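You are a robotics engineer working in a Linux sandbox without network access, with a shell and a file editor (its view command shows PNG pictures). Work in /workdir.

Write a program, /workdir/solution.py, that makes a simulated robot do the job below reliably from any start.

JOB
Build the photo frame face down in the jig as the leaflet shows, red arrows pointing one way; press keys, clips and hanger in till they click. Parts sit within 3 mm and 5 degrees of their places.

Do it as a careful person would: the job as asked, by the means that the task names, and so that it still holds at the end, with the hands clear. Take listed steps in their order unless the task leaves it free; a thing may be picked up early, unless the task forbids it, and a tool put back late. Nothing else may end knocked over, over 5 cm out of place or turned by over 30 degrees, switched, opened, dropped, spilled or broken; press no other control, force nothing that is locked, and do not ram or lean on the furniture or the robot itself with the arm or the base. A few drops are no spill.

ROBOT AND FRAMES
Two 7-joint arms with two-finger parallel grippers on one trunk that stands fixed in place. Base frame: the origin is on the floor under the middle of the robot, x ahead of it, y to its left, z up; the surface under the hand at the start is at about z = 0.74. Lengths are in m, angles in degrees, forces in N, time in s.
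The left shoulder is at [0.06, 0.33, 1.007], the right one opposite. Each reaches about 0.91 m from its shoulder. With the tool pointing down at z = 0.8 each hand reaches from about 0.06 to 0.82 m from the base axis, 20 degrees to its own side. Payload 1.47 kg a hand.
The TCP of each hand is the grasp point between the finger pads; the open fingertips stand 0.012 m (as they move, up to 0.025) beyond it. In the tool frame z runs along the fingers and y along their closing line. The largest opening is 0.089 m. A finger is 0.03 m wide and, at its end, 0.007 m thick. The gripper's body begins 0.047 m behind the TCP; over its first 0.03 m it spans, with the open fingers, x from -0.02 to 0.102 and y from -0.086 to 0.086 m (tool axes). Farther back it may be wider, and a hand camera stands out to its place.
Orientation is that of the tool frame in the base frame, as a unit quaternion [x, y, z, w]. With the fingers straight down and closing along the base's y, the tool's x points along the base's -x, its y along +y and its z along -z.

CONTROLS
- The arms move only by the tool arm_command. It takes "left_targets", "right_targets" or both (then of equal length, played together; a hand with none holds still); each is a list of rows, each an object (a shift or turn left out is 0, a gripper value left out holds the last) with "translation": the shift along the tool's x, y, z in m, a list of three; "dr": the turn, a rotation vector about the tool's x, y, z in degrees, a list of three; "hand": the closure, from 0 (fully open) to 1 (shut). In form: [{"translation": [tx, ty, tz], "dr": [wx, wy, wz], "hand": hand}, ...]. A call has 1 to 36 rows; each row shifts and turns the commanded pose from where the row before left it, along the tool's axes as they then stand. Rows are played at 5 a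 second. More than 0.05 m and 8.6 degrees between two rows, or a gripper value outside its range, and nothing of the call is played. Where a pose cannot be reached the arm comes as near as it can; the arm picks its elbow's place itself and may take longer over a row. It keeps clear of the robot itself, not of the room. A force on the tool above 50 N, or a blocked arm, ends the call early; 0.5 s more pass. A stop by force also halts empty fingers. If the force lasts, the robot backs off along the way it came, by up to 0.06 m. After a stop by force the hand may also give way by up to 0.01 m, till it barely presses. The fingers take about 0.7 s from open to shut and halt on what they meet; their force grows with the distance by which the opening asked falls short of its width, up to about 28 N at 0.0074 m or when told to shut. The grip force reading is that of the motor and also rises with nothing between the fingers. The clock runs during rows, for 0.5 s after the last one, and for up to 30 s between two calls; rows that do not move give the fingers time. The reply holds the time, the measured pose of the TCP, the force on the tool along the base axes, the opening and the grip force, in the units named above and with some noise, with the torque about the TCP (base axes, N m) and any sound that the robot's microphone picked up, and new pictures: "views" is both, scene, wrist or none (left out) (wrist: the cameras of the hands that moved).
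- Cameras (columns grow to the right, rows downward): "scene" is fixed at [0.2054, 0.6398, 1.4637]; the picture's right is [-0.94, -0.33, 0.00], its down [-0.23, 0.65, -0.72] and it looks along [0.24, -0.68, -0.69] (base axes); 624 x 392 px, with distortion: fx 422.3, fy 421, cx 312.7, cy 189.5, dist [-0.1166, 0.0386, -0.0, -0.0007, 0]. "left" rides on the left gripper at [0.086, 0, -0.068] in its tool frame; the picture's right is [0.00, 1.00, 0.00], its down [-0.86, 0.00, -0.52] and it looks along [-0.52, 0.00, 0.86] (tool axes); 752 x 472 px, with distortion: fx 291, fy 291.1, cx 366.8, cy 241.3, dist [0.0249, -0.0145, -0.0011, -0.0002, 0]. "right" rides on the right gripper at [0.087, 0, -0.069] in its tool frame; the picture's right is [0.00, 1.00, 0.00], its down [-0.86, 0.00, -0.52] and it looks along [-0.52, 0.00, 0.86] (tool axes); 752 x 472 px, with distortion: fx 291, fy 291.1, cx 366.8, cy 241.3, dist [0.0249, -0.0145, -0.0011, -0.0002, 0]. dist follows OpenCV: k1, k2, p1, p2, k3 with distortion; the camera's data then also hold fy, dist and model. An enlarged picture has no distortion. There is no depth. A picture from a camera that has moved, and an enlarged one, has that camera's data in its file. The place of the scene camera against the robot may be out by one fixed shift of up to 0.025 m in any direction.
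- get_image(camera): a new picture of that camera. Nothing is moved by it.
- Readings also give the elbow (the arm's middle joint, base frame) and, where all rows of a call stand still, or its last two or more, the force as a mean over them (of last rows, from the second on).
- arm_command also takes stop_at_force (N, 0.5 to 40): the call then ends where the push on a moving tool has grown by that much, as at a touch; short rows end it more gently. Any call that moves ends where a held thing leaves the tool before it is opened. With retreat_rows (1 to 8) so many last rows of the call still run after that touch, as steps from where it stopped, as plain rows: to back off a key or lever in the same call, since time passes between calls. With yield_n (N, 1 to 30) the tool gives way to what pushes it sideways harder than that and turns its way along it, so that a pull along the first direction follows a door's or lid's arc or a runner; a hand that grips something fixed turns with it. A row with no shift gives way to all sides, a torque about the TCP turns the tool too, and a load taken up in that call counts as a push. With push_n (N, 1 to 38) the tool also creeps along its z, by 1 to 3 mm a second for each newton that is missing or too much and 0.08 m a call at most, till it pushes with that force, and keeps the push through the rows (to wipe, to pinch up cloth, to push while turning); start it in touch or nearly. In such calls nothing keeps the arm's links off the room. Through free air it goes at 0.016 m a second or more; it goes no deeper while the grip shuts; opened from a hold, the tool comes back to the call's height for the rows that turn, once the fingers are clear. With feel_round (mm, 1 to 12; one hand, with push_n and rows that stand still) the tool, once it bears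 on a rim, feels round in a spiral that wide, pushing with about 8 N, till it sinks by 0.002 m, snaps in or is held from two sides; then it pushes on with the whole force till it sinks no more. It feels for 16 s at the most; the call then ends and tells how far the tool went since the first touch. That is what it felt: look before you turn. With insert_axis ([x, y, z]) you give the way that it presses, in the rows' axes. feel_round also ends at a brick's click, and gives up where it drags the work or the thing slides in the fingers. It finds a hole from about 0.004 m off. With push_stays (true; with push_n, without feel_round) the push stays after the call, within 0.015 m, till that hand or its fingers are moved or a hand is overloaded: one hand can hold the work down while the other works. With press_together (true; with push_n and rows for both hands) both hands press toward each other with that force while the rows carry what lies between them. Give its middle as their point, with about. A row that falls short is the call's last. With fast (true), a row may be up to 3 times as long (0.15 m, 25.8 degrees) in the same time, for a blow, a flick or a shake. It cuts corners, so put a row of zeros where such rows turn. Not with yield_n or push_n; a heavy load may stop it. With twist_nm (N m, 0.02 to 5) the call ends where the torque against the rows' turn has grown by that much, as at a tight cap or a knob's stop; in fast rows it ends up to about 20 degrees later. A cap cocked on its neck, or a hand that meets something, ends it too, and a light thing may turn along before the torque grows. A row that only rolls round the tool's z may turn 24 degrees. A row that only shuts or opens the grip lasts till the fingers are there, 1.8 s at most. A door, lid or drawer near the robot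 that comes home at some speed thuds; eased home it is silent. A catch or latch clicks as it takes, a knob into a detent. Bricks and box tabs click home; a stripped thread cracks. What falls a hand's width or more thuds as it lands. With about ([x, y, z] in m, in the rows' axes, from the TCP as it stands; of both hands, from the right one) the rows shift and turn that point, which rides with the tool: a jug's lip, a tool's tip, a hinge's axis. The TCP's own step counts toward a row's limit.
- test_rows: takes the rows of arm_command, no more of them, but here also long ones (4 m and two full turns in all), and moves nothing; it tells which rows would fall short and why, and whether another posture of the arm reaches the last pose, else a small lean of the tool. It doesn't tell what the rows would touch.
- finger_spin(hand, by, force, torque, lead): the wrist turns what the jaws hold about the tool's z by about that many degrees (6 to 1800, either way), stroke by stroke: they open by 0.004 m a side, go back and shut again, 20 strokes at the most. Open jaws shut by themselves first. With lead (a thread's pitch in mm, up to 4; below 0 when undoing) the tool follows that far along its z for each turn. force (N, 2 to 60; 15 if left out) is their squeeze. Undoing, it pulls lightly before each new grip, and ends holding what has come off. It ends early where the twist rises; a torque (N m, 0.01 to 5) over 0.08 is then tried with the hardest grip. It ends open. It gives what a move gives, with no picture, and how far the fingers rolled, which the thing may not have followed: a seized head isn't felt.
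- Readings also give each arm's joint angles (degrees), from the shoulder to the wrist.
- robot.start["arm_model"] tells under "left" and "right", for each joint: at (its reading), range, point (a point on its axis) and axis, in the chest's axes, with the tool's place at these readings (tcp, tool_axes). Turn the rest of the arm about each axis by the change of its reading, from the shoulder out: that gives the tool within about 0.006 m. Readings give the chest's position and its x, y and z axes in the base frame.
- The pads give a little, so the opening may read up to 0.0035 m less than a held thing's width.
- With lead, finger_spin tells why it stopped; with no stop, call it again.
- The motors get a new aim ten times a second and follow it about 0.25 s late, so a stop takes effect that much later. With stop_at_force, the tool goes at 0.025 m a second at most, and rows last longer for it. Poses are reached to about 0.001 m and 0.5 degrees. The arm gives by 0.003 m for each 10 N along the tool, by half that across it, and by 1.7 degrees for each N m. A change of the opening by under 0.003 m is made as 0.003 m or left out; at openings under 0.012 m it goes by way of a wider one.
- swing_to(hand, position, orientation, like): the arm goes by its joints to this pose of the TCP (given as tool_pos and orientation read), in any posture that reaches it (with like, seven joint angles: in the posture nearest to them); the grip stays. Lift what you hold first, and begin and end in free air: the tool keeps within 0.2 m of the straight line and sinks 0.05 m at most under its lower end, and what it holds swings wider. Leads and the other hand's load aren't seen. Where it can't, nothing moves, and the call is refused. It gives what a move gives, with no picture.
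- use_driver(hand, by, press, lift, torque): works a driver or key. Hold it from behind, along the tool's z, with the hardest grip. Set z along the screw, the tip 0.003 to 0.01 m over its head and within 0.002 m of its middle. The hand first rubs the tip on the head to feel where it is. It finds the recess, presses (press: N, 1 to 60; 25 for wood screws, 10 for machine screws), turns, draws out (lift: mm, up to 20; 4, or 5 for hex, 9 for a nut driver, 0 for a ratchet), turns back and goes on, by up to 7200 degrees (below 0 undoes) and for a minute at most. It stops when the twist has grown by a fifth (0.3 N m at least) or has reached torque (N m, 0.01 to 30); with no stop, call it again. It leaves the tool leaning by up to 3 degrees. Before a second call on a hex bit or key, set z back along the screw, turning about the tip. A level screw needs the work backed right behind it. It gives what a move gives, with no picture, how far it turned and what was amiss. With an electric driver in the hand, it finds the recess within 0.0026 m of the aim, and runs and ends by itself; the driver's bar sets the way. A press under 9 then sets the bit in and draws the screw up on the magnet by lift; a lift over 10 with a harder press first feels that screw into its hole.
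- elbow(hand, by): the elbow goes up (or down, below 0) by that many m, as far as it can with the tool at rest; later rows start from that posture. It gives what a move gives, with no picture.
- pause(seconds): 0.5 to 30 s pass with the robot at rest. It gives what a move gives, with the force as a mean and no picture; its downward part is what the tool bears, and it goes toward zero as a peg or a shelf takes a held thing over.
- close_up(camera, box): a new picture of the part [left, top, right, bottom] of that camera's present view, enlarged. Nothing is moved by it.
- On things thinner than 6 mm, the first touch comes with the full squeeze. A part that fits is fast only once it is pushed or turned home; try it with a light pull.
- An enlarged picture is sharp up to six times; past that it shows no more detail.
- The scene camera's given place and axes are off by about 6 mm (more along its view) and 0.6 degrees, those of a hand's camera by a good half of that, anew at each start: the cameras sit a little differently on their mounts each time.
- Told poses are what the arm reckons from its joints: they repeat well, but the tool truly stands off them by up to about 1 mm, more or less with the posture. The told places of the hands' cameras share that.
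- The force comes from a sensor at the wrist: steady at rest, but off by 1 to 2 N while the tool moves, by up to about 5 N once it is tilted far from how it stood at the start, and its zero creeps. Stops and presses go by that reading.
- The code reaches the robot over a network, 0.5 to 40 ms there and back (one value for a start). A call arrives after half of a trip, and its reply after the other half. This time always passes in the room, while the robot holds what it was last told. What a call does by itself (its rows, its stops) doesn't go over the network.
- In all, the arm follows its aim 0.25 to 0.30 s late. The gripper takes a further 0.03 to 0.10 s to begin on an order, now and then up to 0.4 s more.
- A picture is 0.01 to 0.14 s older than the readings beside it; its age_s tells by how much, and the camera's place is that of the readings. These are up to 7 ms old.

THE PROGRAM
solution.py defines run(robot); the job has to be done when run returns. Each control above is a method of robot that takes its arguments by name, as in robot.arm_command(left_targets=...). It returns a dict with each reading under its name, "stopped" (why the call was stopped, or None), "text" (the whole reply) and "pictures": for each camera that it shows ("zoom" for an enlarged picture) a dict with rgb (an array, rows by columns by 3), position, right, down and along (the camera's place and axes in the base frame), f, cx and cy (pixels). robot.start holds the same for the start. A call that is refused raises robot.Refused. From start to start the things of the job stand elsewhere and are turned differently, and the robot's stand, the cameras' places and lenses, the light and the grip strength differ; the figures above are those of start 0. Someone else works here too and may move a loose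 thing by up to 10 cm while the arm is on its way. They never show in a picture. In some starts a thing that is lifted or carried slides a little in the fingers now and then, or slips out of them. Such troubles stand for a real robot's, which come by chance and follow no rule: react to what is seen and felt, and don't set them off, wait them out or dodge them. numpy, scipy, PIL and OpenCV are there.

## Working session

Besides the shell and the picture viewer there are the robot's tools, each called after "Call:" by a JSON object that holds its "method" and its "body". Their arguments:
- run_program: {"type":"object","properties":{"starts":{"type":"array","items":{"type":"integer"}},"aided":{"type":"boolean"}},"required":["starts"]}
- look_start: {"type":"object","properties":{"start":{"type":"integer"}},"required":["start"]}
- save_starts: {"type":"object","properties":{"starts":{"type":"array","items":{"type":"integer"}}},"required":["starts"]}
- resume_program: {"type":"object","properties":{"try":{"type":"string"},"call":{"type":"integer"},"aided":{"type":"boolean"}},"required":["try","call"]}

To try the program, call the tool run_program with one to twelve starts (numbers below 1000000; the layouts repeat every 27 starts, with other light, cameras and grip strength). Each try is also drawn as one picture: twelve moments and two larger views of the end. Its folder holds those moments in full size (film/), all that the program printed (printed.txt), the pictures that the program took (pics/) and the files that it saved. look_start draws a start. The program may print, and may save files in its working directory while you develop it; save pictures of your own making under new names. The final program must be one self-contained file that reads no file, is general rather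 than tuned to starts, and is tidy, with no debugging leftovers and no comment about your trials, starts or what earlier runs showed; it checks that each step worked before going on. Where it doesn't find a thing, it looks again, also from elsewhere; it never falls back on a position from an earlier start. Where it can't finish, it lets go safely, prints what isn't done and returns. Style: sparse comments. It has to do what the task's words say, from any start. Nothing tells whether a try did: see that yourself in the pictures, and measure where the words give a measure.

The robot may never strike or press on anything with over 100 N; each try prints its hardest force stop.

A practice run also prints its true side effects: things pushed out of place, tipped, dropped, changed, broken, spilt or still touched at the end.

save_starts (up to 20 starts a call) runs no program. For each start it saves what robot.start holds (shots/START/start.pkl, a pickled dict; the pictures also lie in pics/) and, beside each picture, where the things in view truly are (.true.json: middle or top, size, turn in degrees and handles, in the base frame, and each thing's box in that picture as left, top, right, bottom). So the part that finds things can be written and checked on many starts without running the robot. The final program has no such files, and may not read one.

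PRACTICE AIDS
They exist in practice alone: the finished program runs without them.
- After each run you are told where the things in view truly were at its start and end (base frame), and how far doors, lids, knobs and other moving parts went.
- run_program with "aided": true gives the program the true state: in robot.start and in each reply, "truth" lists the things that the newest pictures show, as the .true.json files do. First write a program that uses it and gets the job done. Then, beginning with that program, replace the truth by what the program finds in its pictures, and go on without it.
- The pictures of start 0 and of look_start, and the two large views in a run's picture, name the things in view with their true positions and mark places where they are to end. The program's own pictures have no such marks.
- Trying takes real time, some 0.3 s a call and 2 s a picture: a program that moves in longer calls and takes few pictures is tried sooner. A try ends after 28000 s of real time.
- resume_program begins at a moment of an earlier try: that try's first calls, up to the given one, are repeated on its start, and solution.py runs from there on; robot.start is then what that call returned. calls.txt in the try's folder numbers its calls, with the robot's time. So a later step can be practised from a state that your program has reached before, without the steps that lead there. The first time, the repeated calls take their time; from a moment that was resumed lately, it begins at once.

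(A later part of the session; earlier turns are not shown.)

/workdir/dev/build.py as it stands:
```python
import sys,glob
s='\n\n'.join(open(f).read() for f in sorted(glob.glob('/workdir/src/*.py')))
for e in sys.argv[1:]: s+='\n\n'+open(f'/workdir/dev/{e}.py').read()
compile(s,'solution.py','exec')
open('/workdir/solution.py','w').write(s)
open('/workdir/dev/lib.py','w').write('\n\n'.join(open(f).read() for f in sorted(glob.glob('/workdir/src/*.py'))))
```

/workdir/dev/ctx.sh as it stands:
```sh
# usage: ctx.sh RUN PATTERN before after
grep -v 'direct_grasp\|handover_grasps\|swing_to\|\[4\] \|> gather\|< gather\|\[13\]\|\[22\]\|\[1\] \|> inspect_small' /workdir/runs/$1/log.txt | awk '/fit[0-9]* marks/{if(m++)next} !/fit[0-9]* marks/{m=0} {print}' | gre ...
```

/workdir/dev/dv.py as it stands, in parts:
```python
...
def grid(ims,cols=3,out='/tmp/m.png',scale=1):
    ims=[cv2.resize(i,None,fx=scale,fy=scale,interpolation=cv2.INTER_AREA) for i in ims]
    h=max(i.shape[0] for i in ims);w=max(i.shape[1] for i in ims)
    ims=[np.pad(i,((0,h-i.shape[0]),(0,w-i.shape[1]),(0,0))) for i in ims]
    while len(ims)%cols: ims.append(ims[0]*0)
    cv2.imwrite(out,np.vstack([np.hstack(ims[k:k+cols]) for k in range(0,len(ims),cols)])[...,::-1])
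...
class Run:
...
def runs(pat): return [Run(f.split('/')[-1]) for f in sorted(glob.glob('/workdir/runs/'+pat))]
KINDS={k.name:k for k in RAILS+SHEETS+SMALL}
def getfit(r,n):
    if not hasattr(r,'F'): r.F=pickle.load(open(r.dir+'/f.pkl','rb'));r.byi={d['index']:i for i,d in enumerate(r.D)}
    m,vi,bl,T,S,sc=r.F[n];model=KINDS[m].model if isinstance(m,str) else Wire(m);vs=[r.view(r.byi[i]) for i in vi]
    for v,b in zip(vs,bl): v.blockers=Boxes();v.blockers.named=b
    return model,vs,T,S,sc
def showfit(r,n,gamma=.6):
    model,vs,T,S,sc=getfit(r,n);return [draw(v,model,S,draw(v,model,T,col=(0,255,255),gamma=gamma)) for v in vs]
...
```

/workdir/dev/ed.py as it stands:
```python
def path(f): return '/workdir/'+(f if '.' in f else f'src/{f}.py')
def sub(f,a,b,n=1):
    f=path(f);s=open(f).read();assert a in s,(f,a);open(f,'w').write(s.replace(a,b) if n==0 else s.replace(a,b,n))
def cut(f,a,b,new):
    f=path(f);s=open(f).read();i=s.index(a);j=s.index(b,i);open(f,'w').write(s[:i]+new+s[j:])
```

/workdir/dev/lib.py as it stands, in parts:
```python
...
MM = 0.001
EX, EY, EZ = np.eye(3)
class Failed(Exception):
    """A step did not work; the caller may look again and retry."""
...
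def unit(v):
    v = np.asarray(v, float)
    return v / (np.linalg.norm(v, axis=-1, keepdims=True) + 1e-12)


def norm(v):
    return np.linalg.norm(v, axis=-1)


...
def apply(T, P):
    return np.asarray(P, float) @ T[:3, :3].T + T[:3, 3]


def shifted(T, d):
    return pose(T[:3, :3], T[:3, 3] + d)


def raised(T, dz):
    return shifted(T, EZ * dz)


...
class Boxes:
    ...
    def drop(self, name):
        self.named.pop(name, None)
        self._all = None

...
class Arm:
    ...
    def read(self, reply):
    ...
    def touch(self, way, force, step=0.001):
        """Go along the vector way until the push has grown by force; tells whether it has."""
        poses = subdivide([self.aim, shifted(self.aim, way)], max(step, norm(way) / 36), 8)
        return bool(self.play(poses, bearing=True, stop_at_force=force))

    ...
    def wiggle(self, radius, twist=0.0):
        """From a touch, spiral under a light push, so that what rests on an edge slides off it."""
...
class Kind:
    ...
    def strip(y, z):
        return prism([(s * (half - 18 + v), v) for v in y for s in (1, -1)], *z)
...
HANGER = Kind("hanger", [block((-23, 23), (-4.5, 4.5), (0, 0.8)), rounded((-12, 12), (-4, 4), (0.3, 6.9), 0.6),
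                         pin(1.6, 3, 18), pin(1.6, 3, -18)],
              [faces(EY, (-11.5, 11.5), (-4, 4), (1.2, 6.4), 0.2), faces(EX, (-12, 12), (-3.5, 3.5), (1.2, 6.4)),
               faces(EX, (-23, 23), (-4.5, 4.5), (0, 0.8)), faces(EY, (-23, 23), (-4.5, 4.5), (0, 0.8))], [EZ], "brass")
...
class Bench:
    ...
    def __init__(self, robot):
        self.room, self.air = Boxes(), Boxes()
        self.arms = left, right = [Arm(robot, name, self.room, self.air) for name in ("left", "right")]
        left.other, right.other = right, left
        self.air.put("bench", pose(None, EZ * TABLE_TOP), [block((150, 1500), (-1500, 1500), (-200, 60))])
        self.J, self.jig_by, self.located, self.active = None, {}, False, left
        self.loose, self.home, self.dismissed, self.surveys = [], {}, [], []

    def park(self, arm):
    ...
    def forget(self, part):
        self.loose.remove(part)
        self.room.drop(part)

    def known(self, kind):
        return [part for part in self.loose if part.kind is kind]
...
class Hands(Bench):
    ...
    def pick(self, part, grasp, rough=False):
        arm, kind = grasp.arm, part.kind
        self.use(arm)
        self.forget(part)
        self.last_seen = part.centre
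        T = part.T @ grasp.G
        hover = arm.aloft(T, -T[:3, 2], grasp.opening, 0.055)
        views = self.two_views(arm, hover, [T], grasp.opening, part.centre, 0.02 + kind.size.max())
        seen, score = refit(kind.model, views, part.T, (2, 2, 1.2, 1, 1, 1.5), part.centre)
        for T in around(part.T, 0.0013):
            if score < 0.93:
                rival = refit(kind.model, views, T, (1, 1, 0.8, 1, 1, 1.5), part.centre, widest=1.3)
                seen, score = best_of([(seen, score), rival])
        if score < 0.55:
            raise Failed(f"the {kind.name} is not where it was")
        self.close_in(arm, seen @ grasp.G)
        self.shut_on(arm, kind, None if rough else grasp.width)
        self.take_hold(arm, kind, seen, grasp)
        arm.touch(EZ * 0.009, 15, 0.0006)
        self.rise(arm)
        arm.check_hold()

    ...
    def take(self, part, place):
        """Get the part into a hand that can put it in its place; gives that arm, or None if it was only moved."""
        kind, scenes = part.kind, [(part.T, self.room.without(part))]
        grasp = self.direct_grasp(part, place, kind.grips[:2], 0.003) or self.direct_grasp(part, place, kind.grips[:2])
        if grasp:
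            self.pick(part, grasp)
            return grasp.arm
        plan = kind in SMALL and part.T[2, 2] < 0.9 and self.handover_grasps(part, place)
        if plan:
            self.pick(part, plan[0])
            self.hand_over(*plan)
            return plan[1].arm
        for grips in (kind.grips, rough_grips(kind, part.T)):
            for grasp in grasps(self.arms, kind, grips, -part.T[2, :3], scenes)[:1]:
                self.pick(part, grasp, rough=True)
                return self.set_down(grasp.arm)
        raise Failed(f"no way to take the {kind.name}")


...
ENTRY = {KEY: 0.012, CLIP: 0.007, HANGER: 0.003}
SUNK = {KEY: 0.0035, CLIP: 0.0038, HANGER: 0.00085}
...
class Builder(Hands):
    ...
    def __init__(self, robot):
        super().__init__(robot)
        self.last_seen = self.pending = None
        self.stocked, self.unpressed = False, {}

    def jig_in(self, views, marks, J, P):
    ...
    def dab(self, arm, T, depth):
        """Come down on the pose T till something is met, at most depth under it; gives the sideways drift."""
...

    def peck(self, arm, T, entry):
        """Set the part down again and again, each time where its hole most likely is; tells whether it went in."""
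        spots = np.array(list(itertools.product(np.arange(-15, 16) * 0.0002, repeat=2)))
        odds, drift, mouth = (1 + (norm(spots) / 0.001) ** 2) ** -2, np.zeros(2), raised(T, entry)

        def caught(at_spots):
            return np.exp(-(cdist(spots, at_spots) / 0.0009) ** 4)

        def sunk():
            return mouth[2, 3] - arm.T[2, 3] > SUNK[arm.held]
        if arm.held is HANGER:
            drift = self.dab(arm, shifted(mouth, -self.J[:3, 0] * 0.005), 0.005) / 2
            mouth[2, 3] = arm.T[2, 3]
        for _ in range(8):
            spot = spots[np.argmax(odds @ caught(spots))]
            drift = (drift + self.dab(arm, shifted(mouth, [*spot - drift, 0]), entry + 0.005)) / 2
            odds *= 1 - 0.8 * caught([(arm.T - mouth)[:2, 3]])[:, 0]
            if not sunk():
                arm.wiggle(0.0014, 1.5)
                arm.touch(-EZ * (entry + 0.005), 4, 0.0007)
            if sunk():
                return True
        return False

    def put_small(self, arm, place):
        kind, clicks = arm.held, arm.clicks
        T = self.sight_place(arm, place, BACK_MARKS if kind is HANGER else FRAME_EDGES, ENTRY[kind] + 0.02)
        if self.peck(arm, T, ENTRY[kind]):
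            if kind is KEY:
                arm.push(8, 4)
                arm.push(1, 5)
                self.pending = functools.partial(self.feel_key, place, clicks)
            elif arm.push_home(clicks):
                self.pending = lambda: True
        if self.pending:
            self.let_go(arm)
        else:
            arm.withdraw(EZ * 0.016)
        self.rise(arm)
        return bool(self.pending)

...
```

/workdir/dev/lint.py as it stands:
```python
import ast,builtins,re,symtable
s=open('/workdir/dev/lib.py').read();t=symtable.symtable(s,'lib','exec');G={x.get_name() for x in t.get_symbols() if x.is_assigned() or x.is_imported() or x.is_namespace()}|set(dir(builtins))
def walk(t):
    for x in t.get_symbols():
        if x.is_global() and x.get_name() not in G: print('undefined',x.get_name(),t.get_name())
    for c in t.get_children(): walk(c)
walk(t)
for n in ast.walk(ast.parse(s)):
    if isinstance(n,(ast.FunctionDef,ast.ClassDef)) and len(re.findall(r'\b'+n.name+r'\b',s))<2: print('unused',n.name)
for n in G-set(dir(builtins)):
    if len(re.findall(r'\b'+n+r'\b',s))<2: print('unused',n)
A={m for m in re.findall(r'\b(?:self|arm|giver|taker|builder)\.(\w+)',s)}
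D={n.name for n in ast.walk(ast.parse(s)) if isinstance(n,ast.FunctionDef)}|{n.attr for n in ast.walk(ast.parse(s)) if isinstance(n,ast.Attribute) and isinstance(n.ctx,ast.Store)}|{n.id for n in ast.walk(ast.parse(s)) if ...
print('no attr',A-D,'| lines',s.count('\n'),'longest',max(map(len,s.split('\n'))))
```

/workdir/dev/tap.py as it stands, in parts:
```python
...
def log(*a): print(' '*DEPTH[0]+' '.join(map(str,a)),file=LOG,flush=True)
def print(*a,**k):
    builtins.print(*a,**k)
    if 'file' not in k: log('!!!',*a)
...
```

View /tmp/m.png

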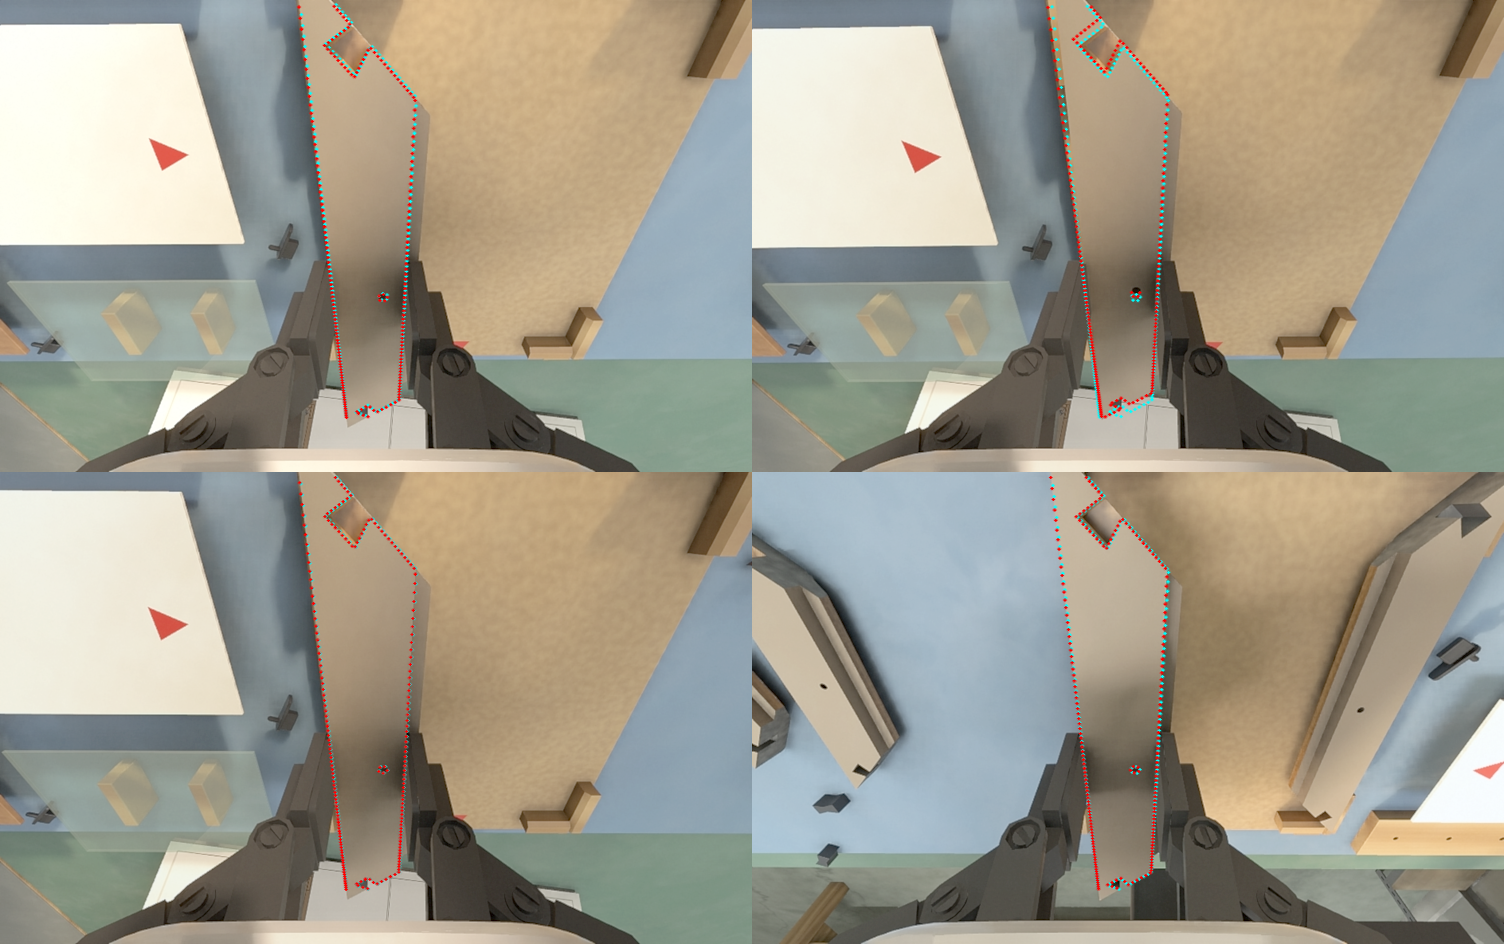

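```bash
cd /workdir && awk '/> pick/{n++} n>=1' runs/030_start169/log.txt | head -34 | cut -c1-150; echo; grep -h -A14 '> put_rail' runs/030_start1[678]*/log.txt runs/029*/log.txt | grep -c wiggle; for f in runs/029*/log.txt runs/030*/log.txt; do awk '/> put_rail/{w=0;on=1} on&&/wiggle/{w++} /< put_rail/{printf "%s%s ",w,($3=="True"?"":"F");on=0}' $f; echo -n "| "; done
```

```text
> pick #115 <long rail [-38. 168.  11.] up [-0.   -0.01  1.  ] > <G left w30.0 1.64 z[ 0.  0. -1.] in[-0.    3.   38.67]>
 fit0 long rail [v33 v34] 0.99 [-0.33  0.41  0.16] [ 0.12 -0.15  0.03] 
 # 127 l  [3.5] [606.  189.  788.6] [0.0, -0.1, 0.1] 0.036 
 shut 0.0299 [-0.3  0.1  0.2]
 # 131 l  [15] [606.4 189.8 797.5] [0.0, 0.3, -0.7] 0.0299 
> put_rail #132 left T[  0. -64.  10.]
 fit1 marks [v35 v36] 0.96 [ 0.05 -0.41  0.93] [ 0.03 -0.03  0.09] 
 fit2 marks [v35 v36] 0.86 [-0.54 -0.31  0.8 ] [ 0.02 -0.    0.1 ] 
 fit3 marks [v35 v36] 0.95 [-0.73 -1.76  0.93] [ 0.02 -0.03  0.09] 
 fit4 marks [v35 v36] 0.95 [ 0.84 -1.76  0.92] [ 0.02 -0.03  0.09] 
 fit5 marks [v35 v36] 0.95 [ 1.62 -0.41  0.92] [ 0.03 -0.04  0.09] 
 fit6 marks [v35 v36] 0.95 [0.83 0.94 0.93] [ 0.03 -0.03  0.08] 
 fit7 marks [v35 v36] 0.95 [-0.73  0.94  0.94] [ 0.03 -0.03  0.09] 
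 fit8 long rail [v37] 0.96 [-0.37 -0.16 -0.13] [-0.4   0.03 -0.1 ] 
 # 145 l  [5] [646.  -50.1 813.2] [-0.3, 1.5, 3.0] 0.0299 
 # 146 l  [5] [645.9 -49.  812.3] [-0.7, 0.5, 3.7] 0.0299 
 # 147 l  [5] [645.6 -49.1 812.3] [-0.6, 1.0, 1.4] 0.0299 stopped in row 4 (left hand): the force on the tool changed by as much as was asked
 wiggle [ 0.4  0.8 -3.3] [-0.3  0.3 -0.4]
 # 150 l  [6] [646.  -48.4 802.4] [-0.4, 0.5, 0.5] 0.0299 stopped in row 13 (left hand): the force on the tool changed by as much as was asked
 wiggle [ 0.  -0.4  0. ] [-0.3  0.   0.1]
 # 153 l  [6] [646.  -48.8 802.4] [-0.4, 0.4, 0.3] 0.0299 stopped in row 6 (left hand): the force on the tool changed by as much as was asked
 wiggle [ 0.  -0.7  0. ] [-0.2  0.   0.8]
 # 156 l  [6] [646.  -49.4 802.4] [-0.3, 0.0, 0.7] 0.0299 stopped in row 7 (left hand): the force on the tool changed by as much as was asked
< put_rail False 0.4s
> put_rail #158 left T[  0. -64.  10.]
 fit9 marks [v38 v39] 0.93 [ 0.76 -0.98  0.75] [ 0.01 -0.04  0.2 ] 
 fit10 marks [v38 v39] 0.89 [ 0.22 -0.82  0.6 ] [0.   0.02 0.29] 
 fit13 marks [v38 v39] 0.93 [ 2.   -1.04  0.78] [ 0.01 -0.06  0.16] 
 fit14 marks [v38 v39] 0.93 [1.52 0.38 0.75] [ 0.01 -0.04  0.2 ] 
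 fit15 marks [v38 v39] 0.93 [-0.03  0.38  0.75] [ 0.01 -0.04  0.2 ] 
 fit16 long rail [v40] 0.84 [ 1.81 -0.11  0.76] [-0.27  1.85 -0.23] 
 fit17 long rail [v40] 0.81 [-0.08  0.04  2.96] [0.1  4.33 0.03] 
 fit18 long rail [v40] 0.75 [-0.45 -0.12  1.04] [-0.31 -2.64 -0.17] 
 fit19 long rail [v40] 0.71 [-0.26 -0.18 -1.09] [-0.49  6.    0.21] 

35
0 0 0 3 | 0 0 0 0 | 0 0 0 0 | 1 0 0 0 | 0 0 0 0 | 1 1 0 1 | 0 0 0 1 | 0 0 0 1 | 0 0 0 0 | 0 1 2 3 | 2 0 0 0 | 1 0 0 0 | 1 0 1 0 | 0 0 2 0 | 0 0 0 0 | 1 0 0 0 | 0 0 0 0 | 3F 3F 1 1 1 0 | 0 0 0 0 | 1 0 0 0 | 0 0 2 0 | 1 1 0 0 | 0 1 1 | 0 0 0 0 | 
```

```bash
cd /workdir && bash dev/ctx.sh 030_start178 'clip does not go in' 130 1 | grep -v '# \|wiggle' | cut -c1-330 | tail -32; for s in 164:key 170:key 163:clip; do echo == $s; bash dev/ctx.sh 030_start${s%:*} "did not close on the ${s#*:}" 12 0 | cut -c1-190; done
```

```text
 fit185 clip [v163 v164] 0.87 [-0.55 -0.16 -0.69] [-1.33 -0.73 -0.44] 
 shut 0.0052 [0.5 0.2 1.5]
> put_small #1119 right T[0. 61. 30.]
 fit186 marks [v165 v166] 1.00 [-0.09 -0.73 -0.39] [0.05 0. -0.08] 
 fit193 clip [v167] 0.77 [0.33 0.01 0.14] [0.01 1.28 -0. ] 
 pecks clip right 1 [0.2 -0.2 0.6]
 push True [-0.6, -0.7, 31.0] [-0.5 -0.5 -1.3] [-0.4 -1.2 0.6]
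< put_small True 0.4s
> pick #1140 <clip [185. -292. -5.] up [-0.96 -0.07 -0.28] > <G right w3.4 0.31 z[0.96 0. 0.28] in[18.12 0. 21.53]>
 fit194 clip [v168 v169] 0.90 [-0.1 -0.17 -0.16] [-0.62 -0.66 0.07] 
 fit195 clip [v168 v169] 0.89 [-0.1 -0.14 -0.09] [-0.52 -0.68 0.07] 
 fit196 clip [v168 v169] 0.89 [-1.38 -0.14 -0.11] [-0.52 -0.68 0.07] 
 fit198 clip [v168 v169] 0.78 [0.73 -0.9 -1.65] [-1.28 -0.6 0.16] 
 fit199 clip [v168 v169] 0.89 [1.19 -0.14 -0.08] [-0.51 -0.67 0.07] 
 fit200 clip [v168 v169] 0.89 [0.54 0.97 -0.11] [-0.52 -0.67 0.07] 
 fit201 clip [v168 v169] 0.89 [-0.74 0.97 -0.12] [-0.52 -0.68 0.07] 
 shut 0.0033 [0.1 -0.6 0. ]
> hand_over #1157 <G right w3.4 0.31 z[0.96 0. 0.28] in[18.12 0. 21.53]> <G left w4.9 1.64 z[0. -0.17 -0.98] in[5.07 0. 29.45]> T[551. -35. 849.]
 fit202 clip [v170 v171] 0.84 [0.25 -0.57 0.19] [-1.04 -1.06 0.27] 
 shut 0.0048 [0.1 1.5 -0.7]
> put_small #1179 left T[86. -0. 30.]
 fit203 marks [v172 v173] 0.64 [-2. -0.21 0.87] [-0.01 -0.08 -0.09] 
 fit210 clip [v174] 0.73 [-0.6 -0.08 -0.08] [0.01 0.95 -0.01] 
 pecks clip left 8 [1. 0.1 4.7] [0.4 -0. 4.5] [-1.5 0.1 4.5] [0.2 0.2 4.3] [0.3 -1.1 4.4] [-0.2 0.7 4.6] [-0.2 -1. 4.4] [-1.5 -0.8 4.3]
< put_small False 1.0s
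> put_small #1261 left T[86. -0. 30.]
 fit215 marks [v175 v176] 0.50 [-1.57 -0.13 0.17] [0. -0.01 -0.19] 
 fit222 clip [v177] 0.80 [-0.02 -0.06 -0.03] [0.04 0.25 0.18] 
 pecks clip left 8 [1.1 -0.2 4.4] [0.4 0.2 4.6] [-1.1 -0.5 4.3] [-1.2 -0.2 4.4] [-0. -0. 4.5] [-0.8 0.7 4.5] [0.7 -0.5 4.5] [-0. 0.7 4.4]
< put_small False 0.8s
!!! Looking again: the clip does not go in.
> set_down #1333 left
== 164:key
heights right [1.11] lean 0
> pick #332 <key [-108. 320. 7.] up [-0. 0. 1.] > <G left w15.8 1.75 z[0. 0. -1.] in[6. 0. 25.14]>
 fit63 key [v65 v66] 0.91 [-0.12 -0.27 0.65] [-0.42 0.44 0.06] 
 fit64 key [v65 v66] 0.91 [-0.11 -0.26 0.62] [-0.44 0.42 0.05] 
 fit65 key [v65 v66] 0.91 [-1.39 -0.26 0.62] [-0.44 0.42 0.05] 
 fit66 key [v65 v66] 0.71 [-0.23 -0.47 0.1 ] [1.36 -0.76 0.01] 
 fit67 key [v65 v66] 0.91 [0.54 -1.37 0.61] [-0.43 0.43 0.06] 
 fit68 key [v65 v66] 0.91 [1.17 -0.26 0.61] [-0.43 0.44 0.06] 
 fit69 key [v65 v66] 0.91 [0.53 0.85 0.62] [-0.43 0.42 0.05] 
 fit70 key [v65 v66] 0.91 [-0.75 0.85 0.62] [-0.44 0.41 0.05] 
 # 345 l [3.5] [339.8 243.6 780.5] [-0.2, 0.1, -0.4] 0.0207 
 shut 0.0 [-0.3 0.2 -0.3]
!!! Looking again: the fingers did not close on the key.
== 170:key
< put_rail True 0.3s
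> misplaced #257 4
 fit36 marks [v53 v54] 0.96 [-0.33 -0.81 0.31] [-0.03 0.02 0.02] 
 fit43 long rail [v53 v54] 0.90 [-0.5 0.54 -0.6 ] [-0.29 -0.1 0.07] 
 fit44 long rail [v53 v54] 0.92 [0.35 -0.38 -0.86] [0.46 0.03 -0.07] 
 fit45 short rail [v53 v54] 0.85 [0.58 0.11 -0.87] [0.29 -0.19 0.07] 
 fit46 short rail [v53 v54] 0.92 [-0.51 -0.63 -0.42] [0.64 0.2 0.27] 
< misplaced [] 0.6s
> pick #264 <key [-107. 243. 7.] up [0. -0. 1.] > <G right w9.7 1.77 z[0. 0. -1.] in[5. 0. 24.99]>
 fit47 key [v55 v56] 0.95 [0.11 0.31 -0.01] [0.32 0.92 -0.4 ] 
 # 276 r [3.5] [339.4 107.4 779.6] [0.8, -0.3, 0.3] 0.0148 
 shut 0.0 [0.8 -0.3 0.4]
!!! Looking again: the fingers did not close on the key.
== 163:clip
 shut 0.0048 [-0.5 1. -2.4]
> put_small #955 left T[0. 61. 30.]
 fit163 marks [v136 v137] 0.99 [-0.32 -0.16 -0.51] [0.02 0.06 0.08] 
 fit170 clip [v138] 0.82 [0.46 -0.17 0.03] [-0.22 -0.3 0.55] 
 pecks clip left 1 [0. -0.5 1.1]
 # 971 l [30] [494.4 31.9 804.8] [-3.0, 2.8, 31.9] 0.0052 heard: snap
 push True [-3.0, 2.8, 31.9] [-0.3 0.4 -1.6] [1.6 -0.8 0.3]
< put_small True 0.4s
> pick #975 <clip [113. -360. 4.] up [-0.96 -0.07 -0.28] > <G right w3.4 0.57 z[0.96 0. 0.28] in[18.12 0. 20.94]>
 fit171 clip [v139 v140] 0.95 [0.05 0.18 -0.24] [0.44 0.1 -0.22] 
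 # 986 r [3.5] [602.9 -373.6 774.9] [-0.2, -0.5, -0.3] 0.01 
 shut 0.0 [-0.2 -0.4 -0.3]
!!! Looking again: the fingers did not close on the clip.
```

```bash
cd /workdir && cat > dev/t2.py <<'E'
from dv import *
r=Run('030_start178')
getfit(r,0)
for n in list(range(203,210))+list(range(215,222)): print(n,round(r.F[n][5],2),(r.F[n][4]-r.F[203 if n<212 else 215][3])[:3,3]*1000)
grid(showfit(r,203)+showfit(r,215),2)
E
python3 dev/t2.py; grep -A200 'clip does not go in' runs/030_start178/log.txt | grep 'marks\|put_small\|pecks' | head -12 | cut -c1-150; for s in 164:key 170:key 163:clip; do echo == $s; grep -A30 "did not close on the ${s#*:}" runs/030_start${s%:*}/log.txt | grep 'inspect_small' | head -4 | cut -c1-150; done
```

```text
203 0.64 [-2.   -0.21  0.87]
204 0.43 [ 2.51 -0.72 -0.09]
205 0.52 [-1.2   2.27  1.38]
206 0.88 [-2.8   0.87  1.8 ]
207 0.89 [-3.2   0.07  1.8 ]
208 0.87 [-2.8  -0.22  1.8 ]
209 0.52 [-1.2  -0.58  1.38]
215 0.5 [-1.57 -0.13  0.17]
216 0.4 [1.64 0.28 0.2 ]
217 0.4 [1.17 2.34 0.63]
218 0.86 [-2.8   0.95  1.8 ]
219 0.87 [-3.11 -0.04  1.8 ]
220 0.87 [-2.8  -0.06  1.8 ]
221 0.41 [1.3  0.25 0.51]
> put_small #1462 right T[86. -0. 30.]
 fit240 marks [v199 v200] 0.96 [ 0.02 -1.12 -0.63] [ 0.08 -0.   -0.08] 
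 fit241 marks [v199 v200] 0.74 [-0.98 -0.92 -0.74] [ 0.06 -0.06 -0.06] 
 fit243 marks [v199 v200] 0.64 [ 0.23  0.01 -0.22] [-0.03 -0.01 -0.08] 
 fit245 marks [v199 v200] 0.96 [ 0.81  0.24 -0.63] [ 0.08 -0.   -0.08] 
 fit246 marks [v199 v200] 0.96 [-0.78  0.25 -0.64] [ 0.08 -0.   -0.08] 
 pecks clip right 1 [-0.4  0.2  0.9]
< put_small True 0.4s
> put_small #1513 left T[-86.  -0.  30.]
 fit261 marks [v206 v207] 1.00 [-0.57 -0.25 -0.03] [-0.02 -0.    0.06] 
 fit263 marks [v206 v207] 0.79 [-0.09 -0.79  1.77] [-0.03  0.03  0.03] 
 fit264 marks [v206 v207] 1.00 [ 0.23 -1.61 -0.02] [-0.02 -0.    0.06] 
== 164:key
> inspect_small #349 [-109.  320.    7.] dark
 > inspect_small #362 [-35. 376.   4.] dark
 < inspect_small <key [-36. 377.   7.] up [ 0. -0.  1.] > 1.9s
== 170:key
> inspect_small #280 [-107.  243.    7.] dark
 > inspect_small #294 [-146.  167.    5.] dark
 < inspect_small <key [-146.  168.    7.] up [-0.    0.01  1.  ] > 1.8s
== 163:clip
> inspect_small #990 [ 113. -361.    5.] dark
 > inspect_small #1004 [  79. -299.    5.] dark
 < inspect_small <clip [  84. -297.    5.] up [-0.96 -0.07 -0.28] > 1.5s
 > inspect_small #1014 [  89. -254.    5.] dark
```

View /tmp/m.png

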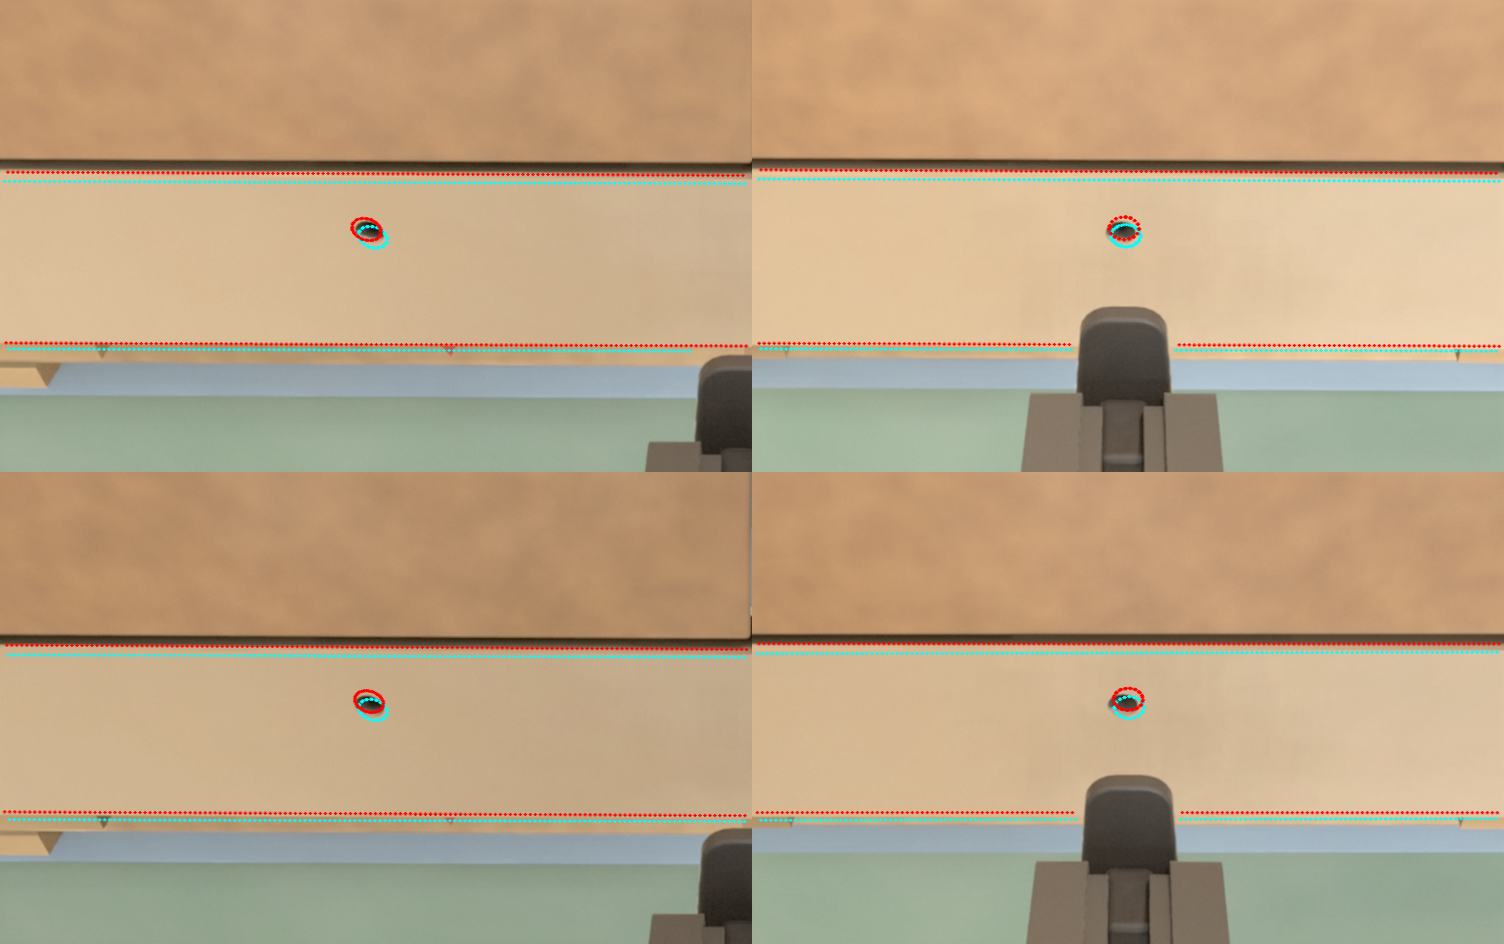

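```bash
cd /workdir; cat > dev/t2.py <<'E'
from dv import *
import re
for r in runs('02[89]*')+runs('030*'):
    byi={d['index']:d for d in r.D};L=open(r.dir+'/log.txt').read().split('\n');v=None
    for i,l in enumerate(L):
        if '> put_small' in l: P=apply(r.extra,np.array(l.split('T[')[1].rstrip(']').split(),float)*MM);w=0;mk_=[]
        m=re.search(r'marks \[v\d+ v(\d+)\] ([\d.]+) \[([^\]]*)\]',l)
        if m and 'mk_' in dir(): v=int(m[1]);mk_.append((float(m[2]),float(m[3].split()[2])))
        if 'wiggle' in l and v: w+=1
        if l.strip().startswith('pecks'):
            k=l.split()[1];p=np.array([x.split() for x in re.findall(r'\[([^\]]*)\]',l)],float)
            if k=='hanger' or len(p)<2: continue
            s=P-byi[v]['C'][:3,3];h=unit(s[:2]);t=norm(s[:2])/-s[2];e=ENTRY[KINDS[k]]*1000
            ok='False' not in L[i+1]
            print(r.name[:3],r.name[9:],k,len(p),'ok ' if ok else 'BAD','fit',max(mk_),'dz',(p[:,2]-e).round(1)[:4],'pred %.1f'%((e-p[:,2].max())*t),'last along %.1f across %.1f'%(p[-1,:2]@h,p[-1,:2]@[-h[1],h[0]]))
E
python3 dev/t2.py; grep -h pecks runs/02[89]*/log.txt runs/030*/log.txt | awk '{print $2,$4}' | sort | uniq -c | tr '\n' ';'
```

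```text
028 113 key 2 ok  fit (0.79, -0.05) dz [-0.4 -6. ] pred 0.3 last along -0.3 across 0.4
028 116 key 8 BAD fit (0.8, 0.38) dz [-1.  -0.6 -0.9 -0.8] pred 0.4 last along -1.3 across -0.4
028 117 key 2 ok  fit (0.97, -0.26) dz [-0.8 -0.8] pred 0.7 last along 0.6 across 0.1
028 119 clip 3 ok  fit (0.99, -0.04) dz [-0.6 -1.1 -6.5] pred 0.4 last along 0.4 across -0.0
028 119 clip 2 ok  fit (0.98, -0.18) dz [-0.6 -6.4] pred 0.4 last along 0.0 across 0.3
028 121 clip 2 ok  fit (0.98, 0.15) dz [-0.6 -6.4] pred 0.7 last along 0.9 across 0.0
028 121 clip 2 ok  fit (1.0, -0.18) dz [-0.8 -6.3] pred 0.6 last along 0.2 across 0.2
028 122 clip 3 ok  fit (0.98, -0.4) dz [-0.8 -0.8 -6.3] pred 0.5 last along 0.4 across -0.1
028 123 key 2 ok  fit (0.84, -0.25) dz [-1.2 -1. ] pred 0.6 last along 0.0 across 0.1
028 123 key 4 ok  fit (0.91, -0.44) dz [-0.3 -0.4 -0.3 -0.3] pred 0.2 last along -1.1 across -0.6
028 129 clip 2 ok  fit (1.0, 0.36) dz [-1.3 -7. ] pred 0.8 last along 0.2 across -0.1
029 138 clip 8 BAD fit (0.9, 1.8) dz [-3.6 -3.7 -3.6 -3.6] pred 3.1 last along -0.4 across -1.0
029 138 clip 8 BAD fit (0.91, 1.8) dz [-3.3 -3.2 -3.4 -3.4] pred 2.7 last along -2.3 across 0.6
029 140 key 2 ok  fit (0.81, -1.03) dz [0. 0.] pred 0.0 last along -0.1 across 0.1
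029 144 clip 2 ok  fit (1.0, -0.06) dz [-1.  -1.1] pred 0.6 last along 0.2 across -0.6
029 152 key 6 ok  fit (0.82, -0.52) dz [0.5 0.2 0.2 0.2] pred -0.3 last along 0.4 across -1.2
029 153 key 8 BAD fit (0.9, -0.52) dz [0.3 0.3 0.3 0.1] pred -0.2 last along 0.5 across -1.2
029 153 key 2 ok  fit (0.91, -0.39) dz [ 0.3 -5.2] pred -0.2 last along 0.5 across 0.1
029 153 clip 2 ok  fit (1.0, -0.65) dz [-0.1 -0.3] pred 0.1 last along 1.2 across 0.7
029 154 key 8 BAD fit (0.8, -0.38) dz [1.2 1.2 1.3 1.2] pred -1.2 last along 0.2 across -1.8
029 154 key 8 BAD fit (0.71, -0.56) dz [0.6 0.6 0.6 0.7] pred -0.7 last along -1.0 across -0.9
029 154 key 2 ok  fit (0.99, -0.22) dz [-0.4 -0.6] pred 0.3 last along 0.1 across 0.1
029 157 key 8 BAD fit (0.81, -0.24) dz [ 0.2  0.1  0.1 -0.1] pred -0.1 last along -0.8 across -1.0
029 158 clip 8 BAD fit (0.83, 1.14) dz [0.2 0.3 0.3 0.3] pred -0.2 last along -0.1 across 1.7
029 158 clip 8 BAD fit (0.87, 0.36) dz [1.3 1.2 1.1 1.2] pred -0.8 last along 1.2 across -0.8
029 158 clip 8 BAD fit (0.86, 0.32) dz [-0.4 -0.6 -0.5 -0.6] pred 0.2 last along 1.1 across -1.1
029 158 clip 8 BAD fit (0.72, 0.97) dz [-1.4 -1.4 -1.1 -1.1] pred 0.7 last along -0.7 across -1.3
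029 158 clip 2 ok  fit (0.99, -0.12) dz [-1.  -6.4] pred 0.6 last along 0.6 across 0.3
029 159 key 2 ok  fit (0.77, -0.61) dz [-0.5 -0.6] pred 0.3 last along 0.1 across 0.4
029 160 key 2 ok  fit (0.86, 0.28) dz [-0.4 -0.4] pred 0.3 last along 0.4 across 0.6
030 162 clip 2 ok  fit (1.0, -0.23) dz [-0.8 -6.6] pred 0.5 last along 0.3 across -0.1
030 166 key 2 ok  fit (0.99, -0.19) dz [0.5 0.2] pred -0.3 last along -0.7 across 0.0
030 170 key 6 ok  fit (0.81, -0.07) dz [-1.3 -1.4 -1.2 -1.2] pred 0.7 last along 0.2 across 0.1
030 178 clip 8 BAD fit (0.89, 1.8) dz [-2.3 -2.5 -2.5 -2.7] pred 2.0 last along -1.5 across -0.8
030 178 clip 8 BAD fit (0.87, 1.8) dz [-2.6 -2.4 -2.7 -2.6] pred 2.2 last along -0.0 across 0.7
    115 clip 1;      8 clip 2;      2 clip 3;      8 clip 8;     26 hanger 2;      3 hanger 3;      1 hanger 5;    152 key 1;      9 key 2;      1 key 4;      2 key 6;      5 key 8;
```

```bash
cd /workdir && cat > /tmp/e.py <<'E'
import sys;sys.path.insert(0,'/workdir/dev')
from ed import *
cut('i_build','    def peck(','    def put_small(','''    def peck(self, arm, T, entry):
        """Set the part down again and again, each time where its hole most likely is; tells whether it went in."""
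        spots = np.array(list(itertools.product(np.arange(-15, 16) * 0.0002, repeat=2)))
        sight = (T @ arm.in_hand - arm.T @ arm.true_mount)[:3, 3]
        mouth, centre, drift, misses = raised(T, entry), np.zeros(2), np.zeros(2), np.zeros((0, 3))

        def caught(at_spots):
            return np.exp(-(cdist(spots, at_spots) / 0.0009) ** 4)

        def sunk():
            return mouth[2, 3] - arm.T[2, 3] > SUNK[arm.held]
        if arm.held is HANGER:
            drift = self.dab(arm, shifted(mouth, -self.J[:3, 0] * 0.005), 0.005) / 2
            mouth[2, 3] = arm.T[2, 3]
        for _ in range(8):
            odds = (1 + (norm(spots) / 0.001) ** 2) ** -2 * np.prod(1 - 0.8 * caught(misses[:, :2] - centre), 1)
            spot = centre + spots[np.argmax(odds @ caught(spots))]
            drift = (drift + self.dab(arm, shifted(mouth, [*spot - drift, 0]), entry + 0.005)) / 2
            misses = np.vstack([misses, (arm.T - mouth)[:3, 3]])
            if not sunk():
                arm.wiggle(0.0014, 1.5)
                arm.touch(-EZ * (entry + 0.005), 4, 0.0007)
            if sunk():
                return True
            # The hole lies where the camera's line of sight meets the height that was felt.
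            centre = sight[:2] / sight[2] * (misses[:, 2].max() + 0.0003)
        return False

''')
sub('h_hands','''        raise Failed(f"no way to take the {kind.name}")''','''        self.forget(part)
        raise Failed(f"no way to take the {kind.name}")''')
sub('h_hands','''        self.forget(part)
        self.last_seen = part.centre
''','''        self.forget(part)
''')
sub('i_build','''        self.forget(part)
        self.last_seen = part.centre
''','''        self.forget(part)
''')
sub('g_bench','''        self.room.drop(part)
''','''        self.room.drop(part)
        self.last_seen = part.centre
''')
sub('g_bench','''        self.loose, self.home, self.dismissed, self.surveys = [], {}, [], []
''','''        self.loose, self.home, self.dismissed, self.surveys, self.last_seen = [], {}, [], [], None
''')
sub('i_build','''        self.last_seen = self.pending = None
        self.stocked, self.unpressed = False, {}
''','''        self.stocked, self.unpressed, self.pending = False, {}, None
''')
E
python3 /tmp/e.py; grep -n "forget(" src/*.py; python3 dev/build.py tap
python3 - <<'E'
import glob,re,numpy as np
R={}
for f in sorted(glob.glob('/workdir/runs/02[89]*/log.txt')+glob.glob('/workdir/runs/030*/log.txt')):
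    s=open(f).read()
    if 'frame is built' not in s: continue
    for m in re.finditer(r'fit\d+ (long rail|short rail|clip|hanger) \[[^\]]*\] ([\d.]+) \[([^\]]*)\] \[([^\]]*)\]',s[s.rindex('> misplaced'):]):
        R.setdefault(m[1],[]).append([float(m[2]),np.linalg.norm(np.array(m[3].split(),float)),np.linalg.norm(np.array(m[4].split(),float))])
for k,v in R.items():
    v=np.array(v);print(k,len(v),'score min',np.sort(v[:,0])[:4],'mm',np.sort(v[:,1])[-4:].round(1),'deg',np.sort(v[:,2])[-6:].round(1))
E
cat runs/02[0-9]*/log.txt runs/030*/log.txt 2>/dev/null | grep '!!! Looking' | sort | uniq -c | sort -rn | cut -c1-120 | head -40
```

```text
src/g_bench.py:51:    def forget(self, part):
src/h_hands.py:65:        self.forget(part)
src/h_hands.py:247:        self.forget(part)
src/i_build.py:312:        self.forget(part)
long rail 60 score min [0.88 0.9  0.94 0.96] mm [1.7 1.8 1.9 2. ] deg [0.8 0.8 0.8 0.8 0.9 1. ]
short rail 60 score min [0.89 0.91 0.91 0.92] mm [1.3 1.3 1.6 1.7] deg [1.4 1.4 1.5 1.6 2.  2. ]
clip 120 score min [0.83 0.89 0.9  0.9 ] mm [1.4 1.5 1.8 2. ] deg [1.6 1.7 1.7 1.9 2.  2.1]
hanger 30 score min [0.8  0.82 0.85 0.86] mm [2.2 2.2 2.3 2.5] deg [0.8 0.8 0.9 0.9 1.  1. ]
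     58 !!! Looking again: the key does not go in.
     32 !!! Looking again: no way to take the clip.
     27 !!! Looking again: the key was the wrong way up.
     24 !!! Looking again: left arm cannot reach [ 0.6  -0.16  0.82].
     17 !!! Looking again: the fingers met something on their way.
     17 !!! Looking again: the fingers did not close on the key.
     13 !!! Looking again: the clip slipped out.
     12 !!! Looking again: no free air over [ 0.74 -0.31  0.79].
     12 !!! Looking again: no free air over [ 0.73 -0.25  0.79].
     12 !!! Looking again: no free air over [ 0.63 -0.3   0.79].
      8 !!! Looking again: the key slipped out.
      6 !!! Looking again: the short rail slipped out.
      6 !!! Looking again: the long rail slipped out.
      6 !!! Looking again: the clip is not where it was.
      5 !!! Looking again: the clip does not go in.
      4 !!! Looking again: the key is not home.
      3 !!! Looking again: the short rail is not where it was.
      3 !!! Looking again: the long rail does not go in.
      3 !!! Looking again: the clip is not seen in the right hand.
      2 !!! Looking again: the place for the clip does not look as it should.
      2 !!! Looking again: the long rail has slid in the fingers.
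      2 !!! Looking again: the hanger slipped out.
      2 !!! Looking again: the hanger is not where it was.
      2 !!! Looking again: the fingers did not close on the clip.
      1 !!! Looking again: the work in the jig does not look as it should.
      1 !!! Looking again: the place for the key does not look as it should.
      1 !!! Looking again: the place for the hanger does not look as it should.
      1 !!! Looking again: the key is not where it was.
      1 !!! Looking again: the hanger has slid in the fingers.
      1 !!! Looking again: right arm stopped: stopped (right hand): the held thing left the tool; the commanded pose is 
      1 !!! Looking again: right arm stopped: stopped (left hand): the held thing left the tool; the commanded pose is n
      1 !!! Looking again: right arm cannot reach [ 0.24 -0.49  0.82].
      1 !!! Looking again: right arm cannot reach [ 0.23 -0.2   0.82].
```

```bash
cd /workdir && python3 - <<'E'
import glob,re,numpy as np
np.set_printoptions(precision=2,suppress=True)
R={}
for f in sorted(glob.glob('/workdir/runs/02[89]*/log.txt')+glob.glob('/workdir/runs/030*/log.txt')):
    s=open(f).read()
    if 'frame is built' not in s: continue
    for m in re.finditer(r'fit\d+ (long rail|short rail|clip|hanger) \[[^\]]*\] ([\d.]+) \[([^\]]*)\] \[([^\]]*)\]',s[s.rindex('> misplaced'):]):
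        R.setdefault(m[1],[]).append(np.array(m[3].split()+m[4].split(),float))
for k,v in R.items():
    v=np.array(v);print(k,len(v),v.mean(0),v.std(0),abs(v).max(0))
E
python3 dev/build.py; python3 dev/lint.py; python3 dev/build.py tap
```

```text
long rail 60 [ 0.09  0.1  -0.88 -0.02  0.01 -0.02] [0.41 0.3  0.52 0.41 0.22 0.1 ] [1.1  0.7  2.   0.95 0.65 0.22]
short rail 60 [-0.02 -0.01 -0.45  0.1  -0.02 -0.04] [0.42 0.39 0.46 0.75 0.25 0.12] [0.9  1.14 1.4  2.   0.72 0.32]
clip 120 [-0.03 -0.15 -0.49 -0.14 -0.02 -0.07] [0.44 0.49 0.39 0.11 0.09 0.79] [1.22 1.45 1.67 0.38 0.22 2.13]
hanger 30 [-0.3   0.73 -0.37 -0.02  0.33 -0.08] [0.78 0.8  0.37 0.12 0.29 0.44] [1.48 2.26 1.07 0.35 0.86 0.89]
unused run
unused run
no attr set() | lines 2495 longest 144
```

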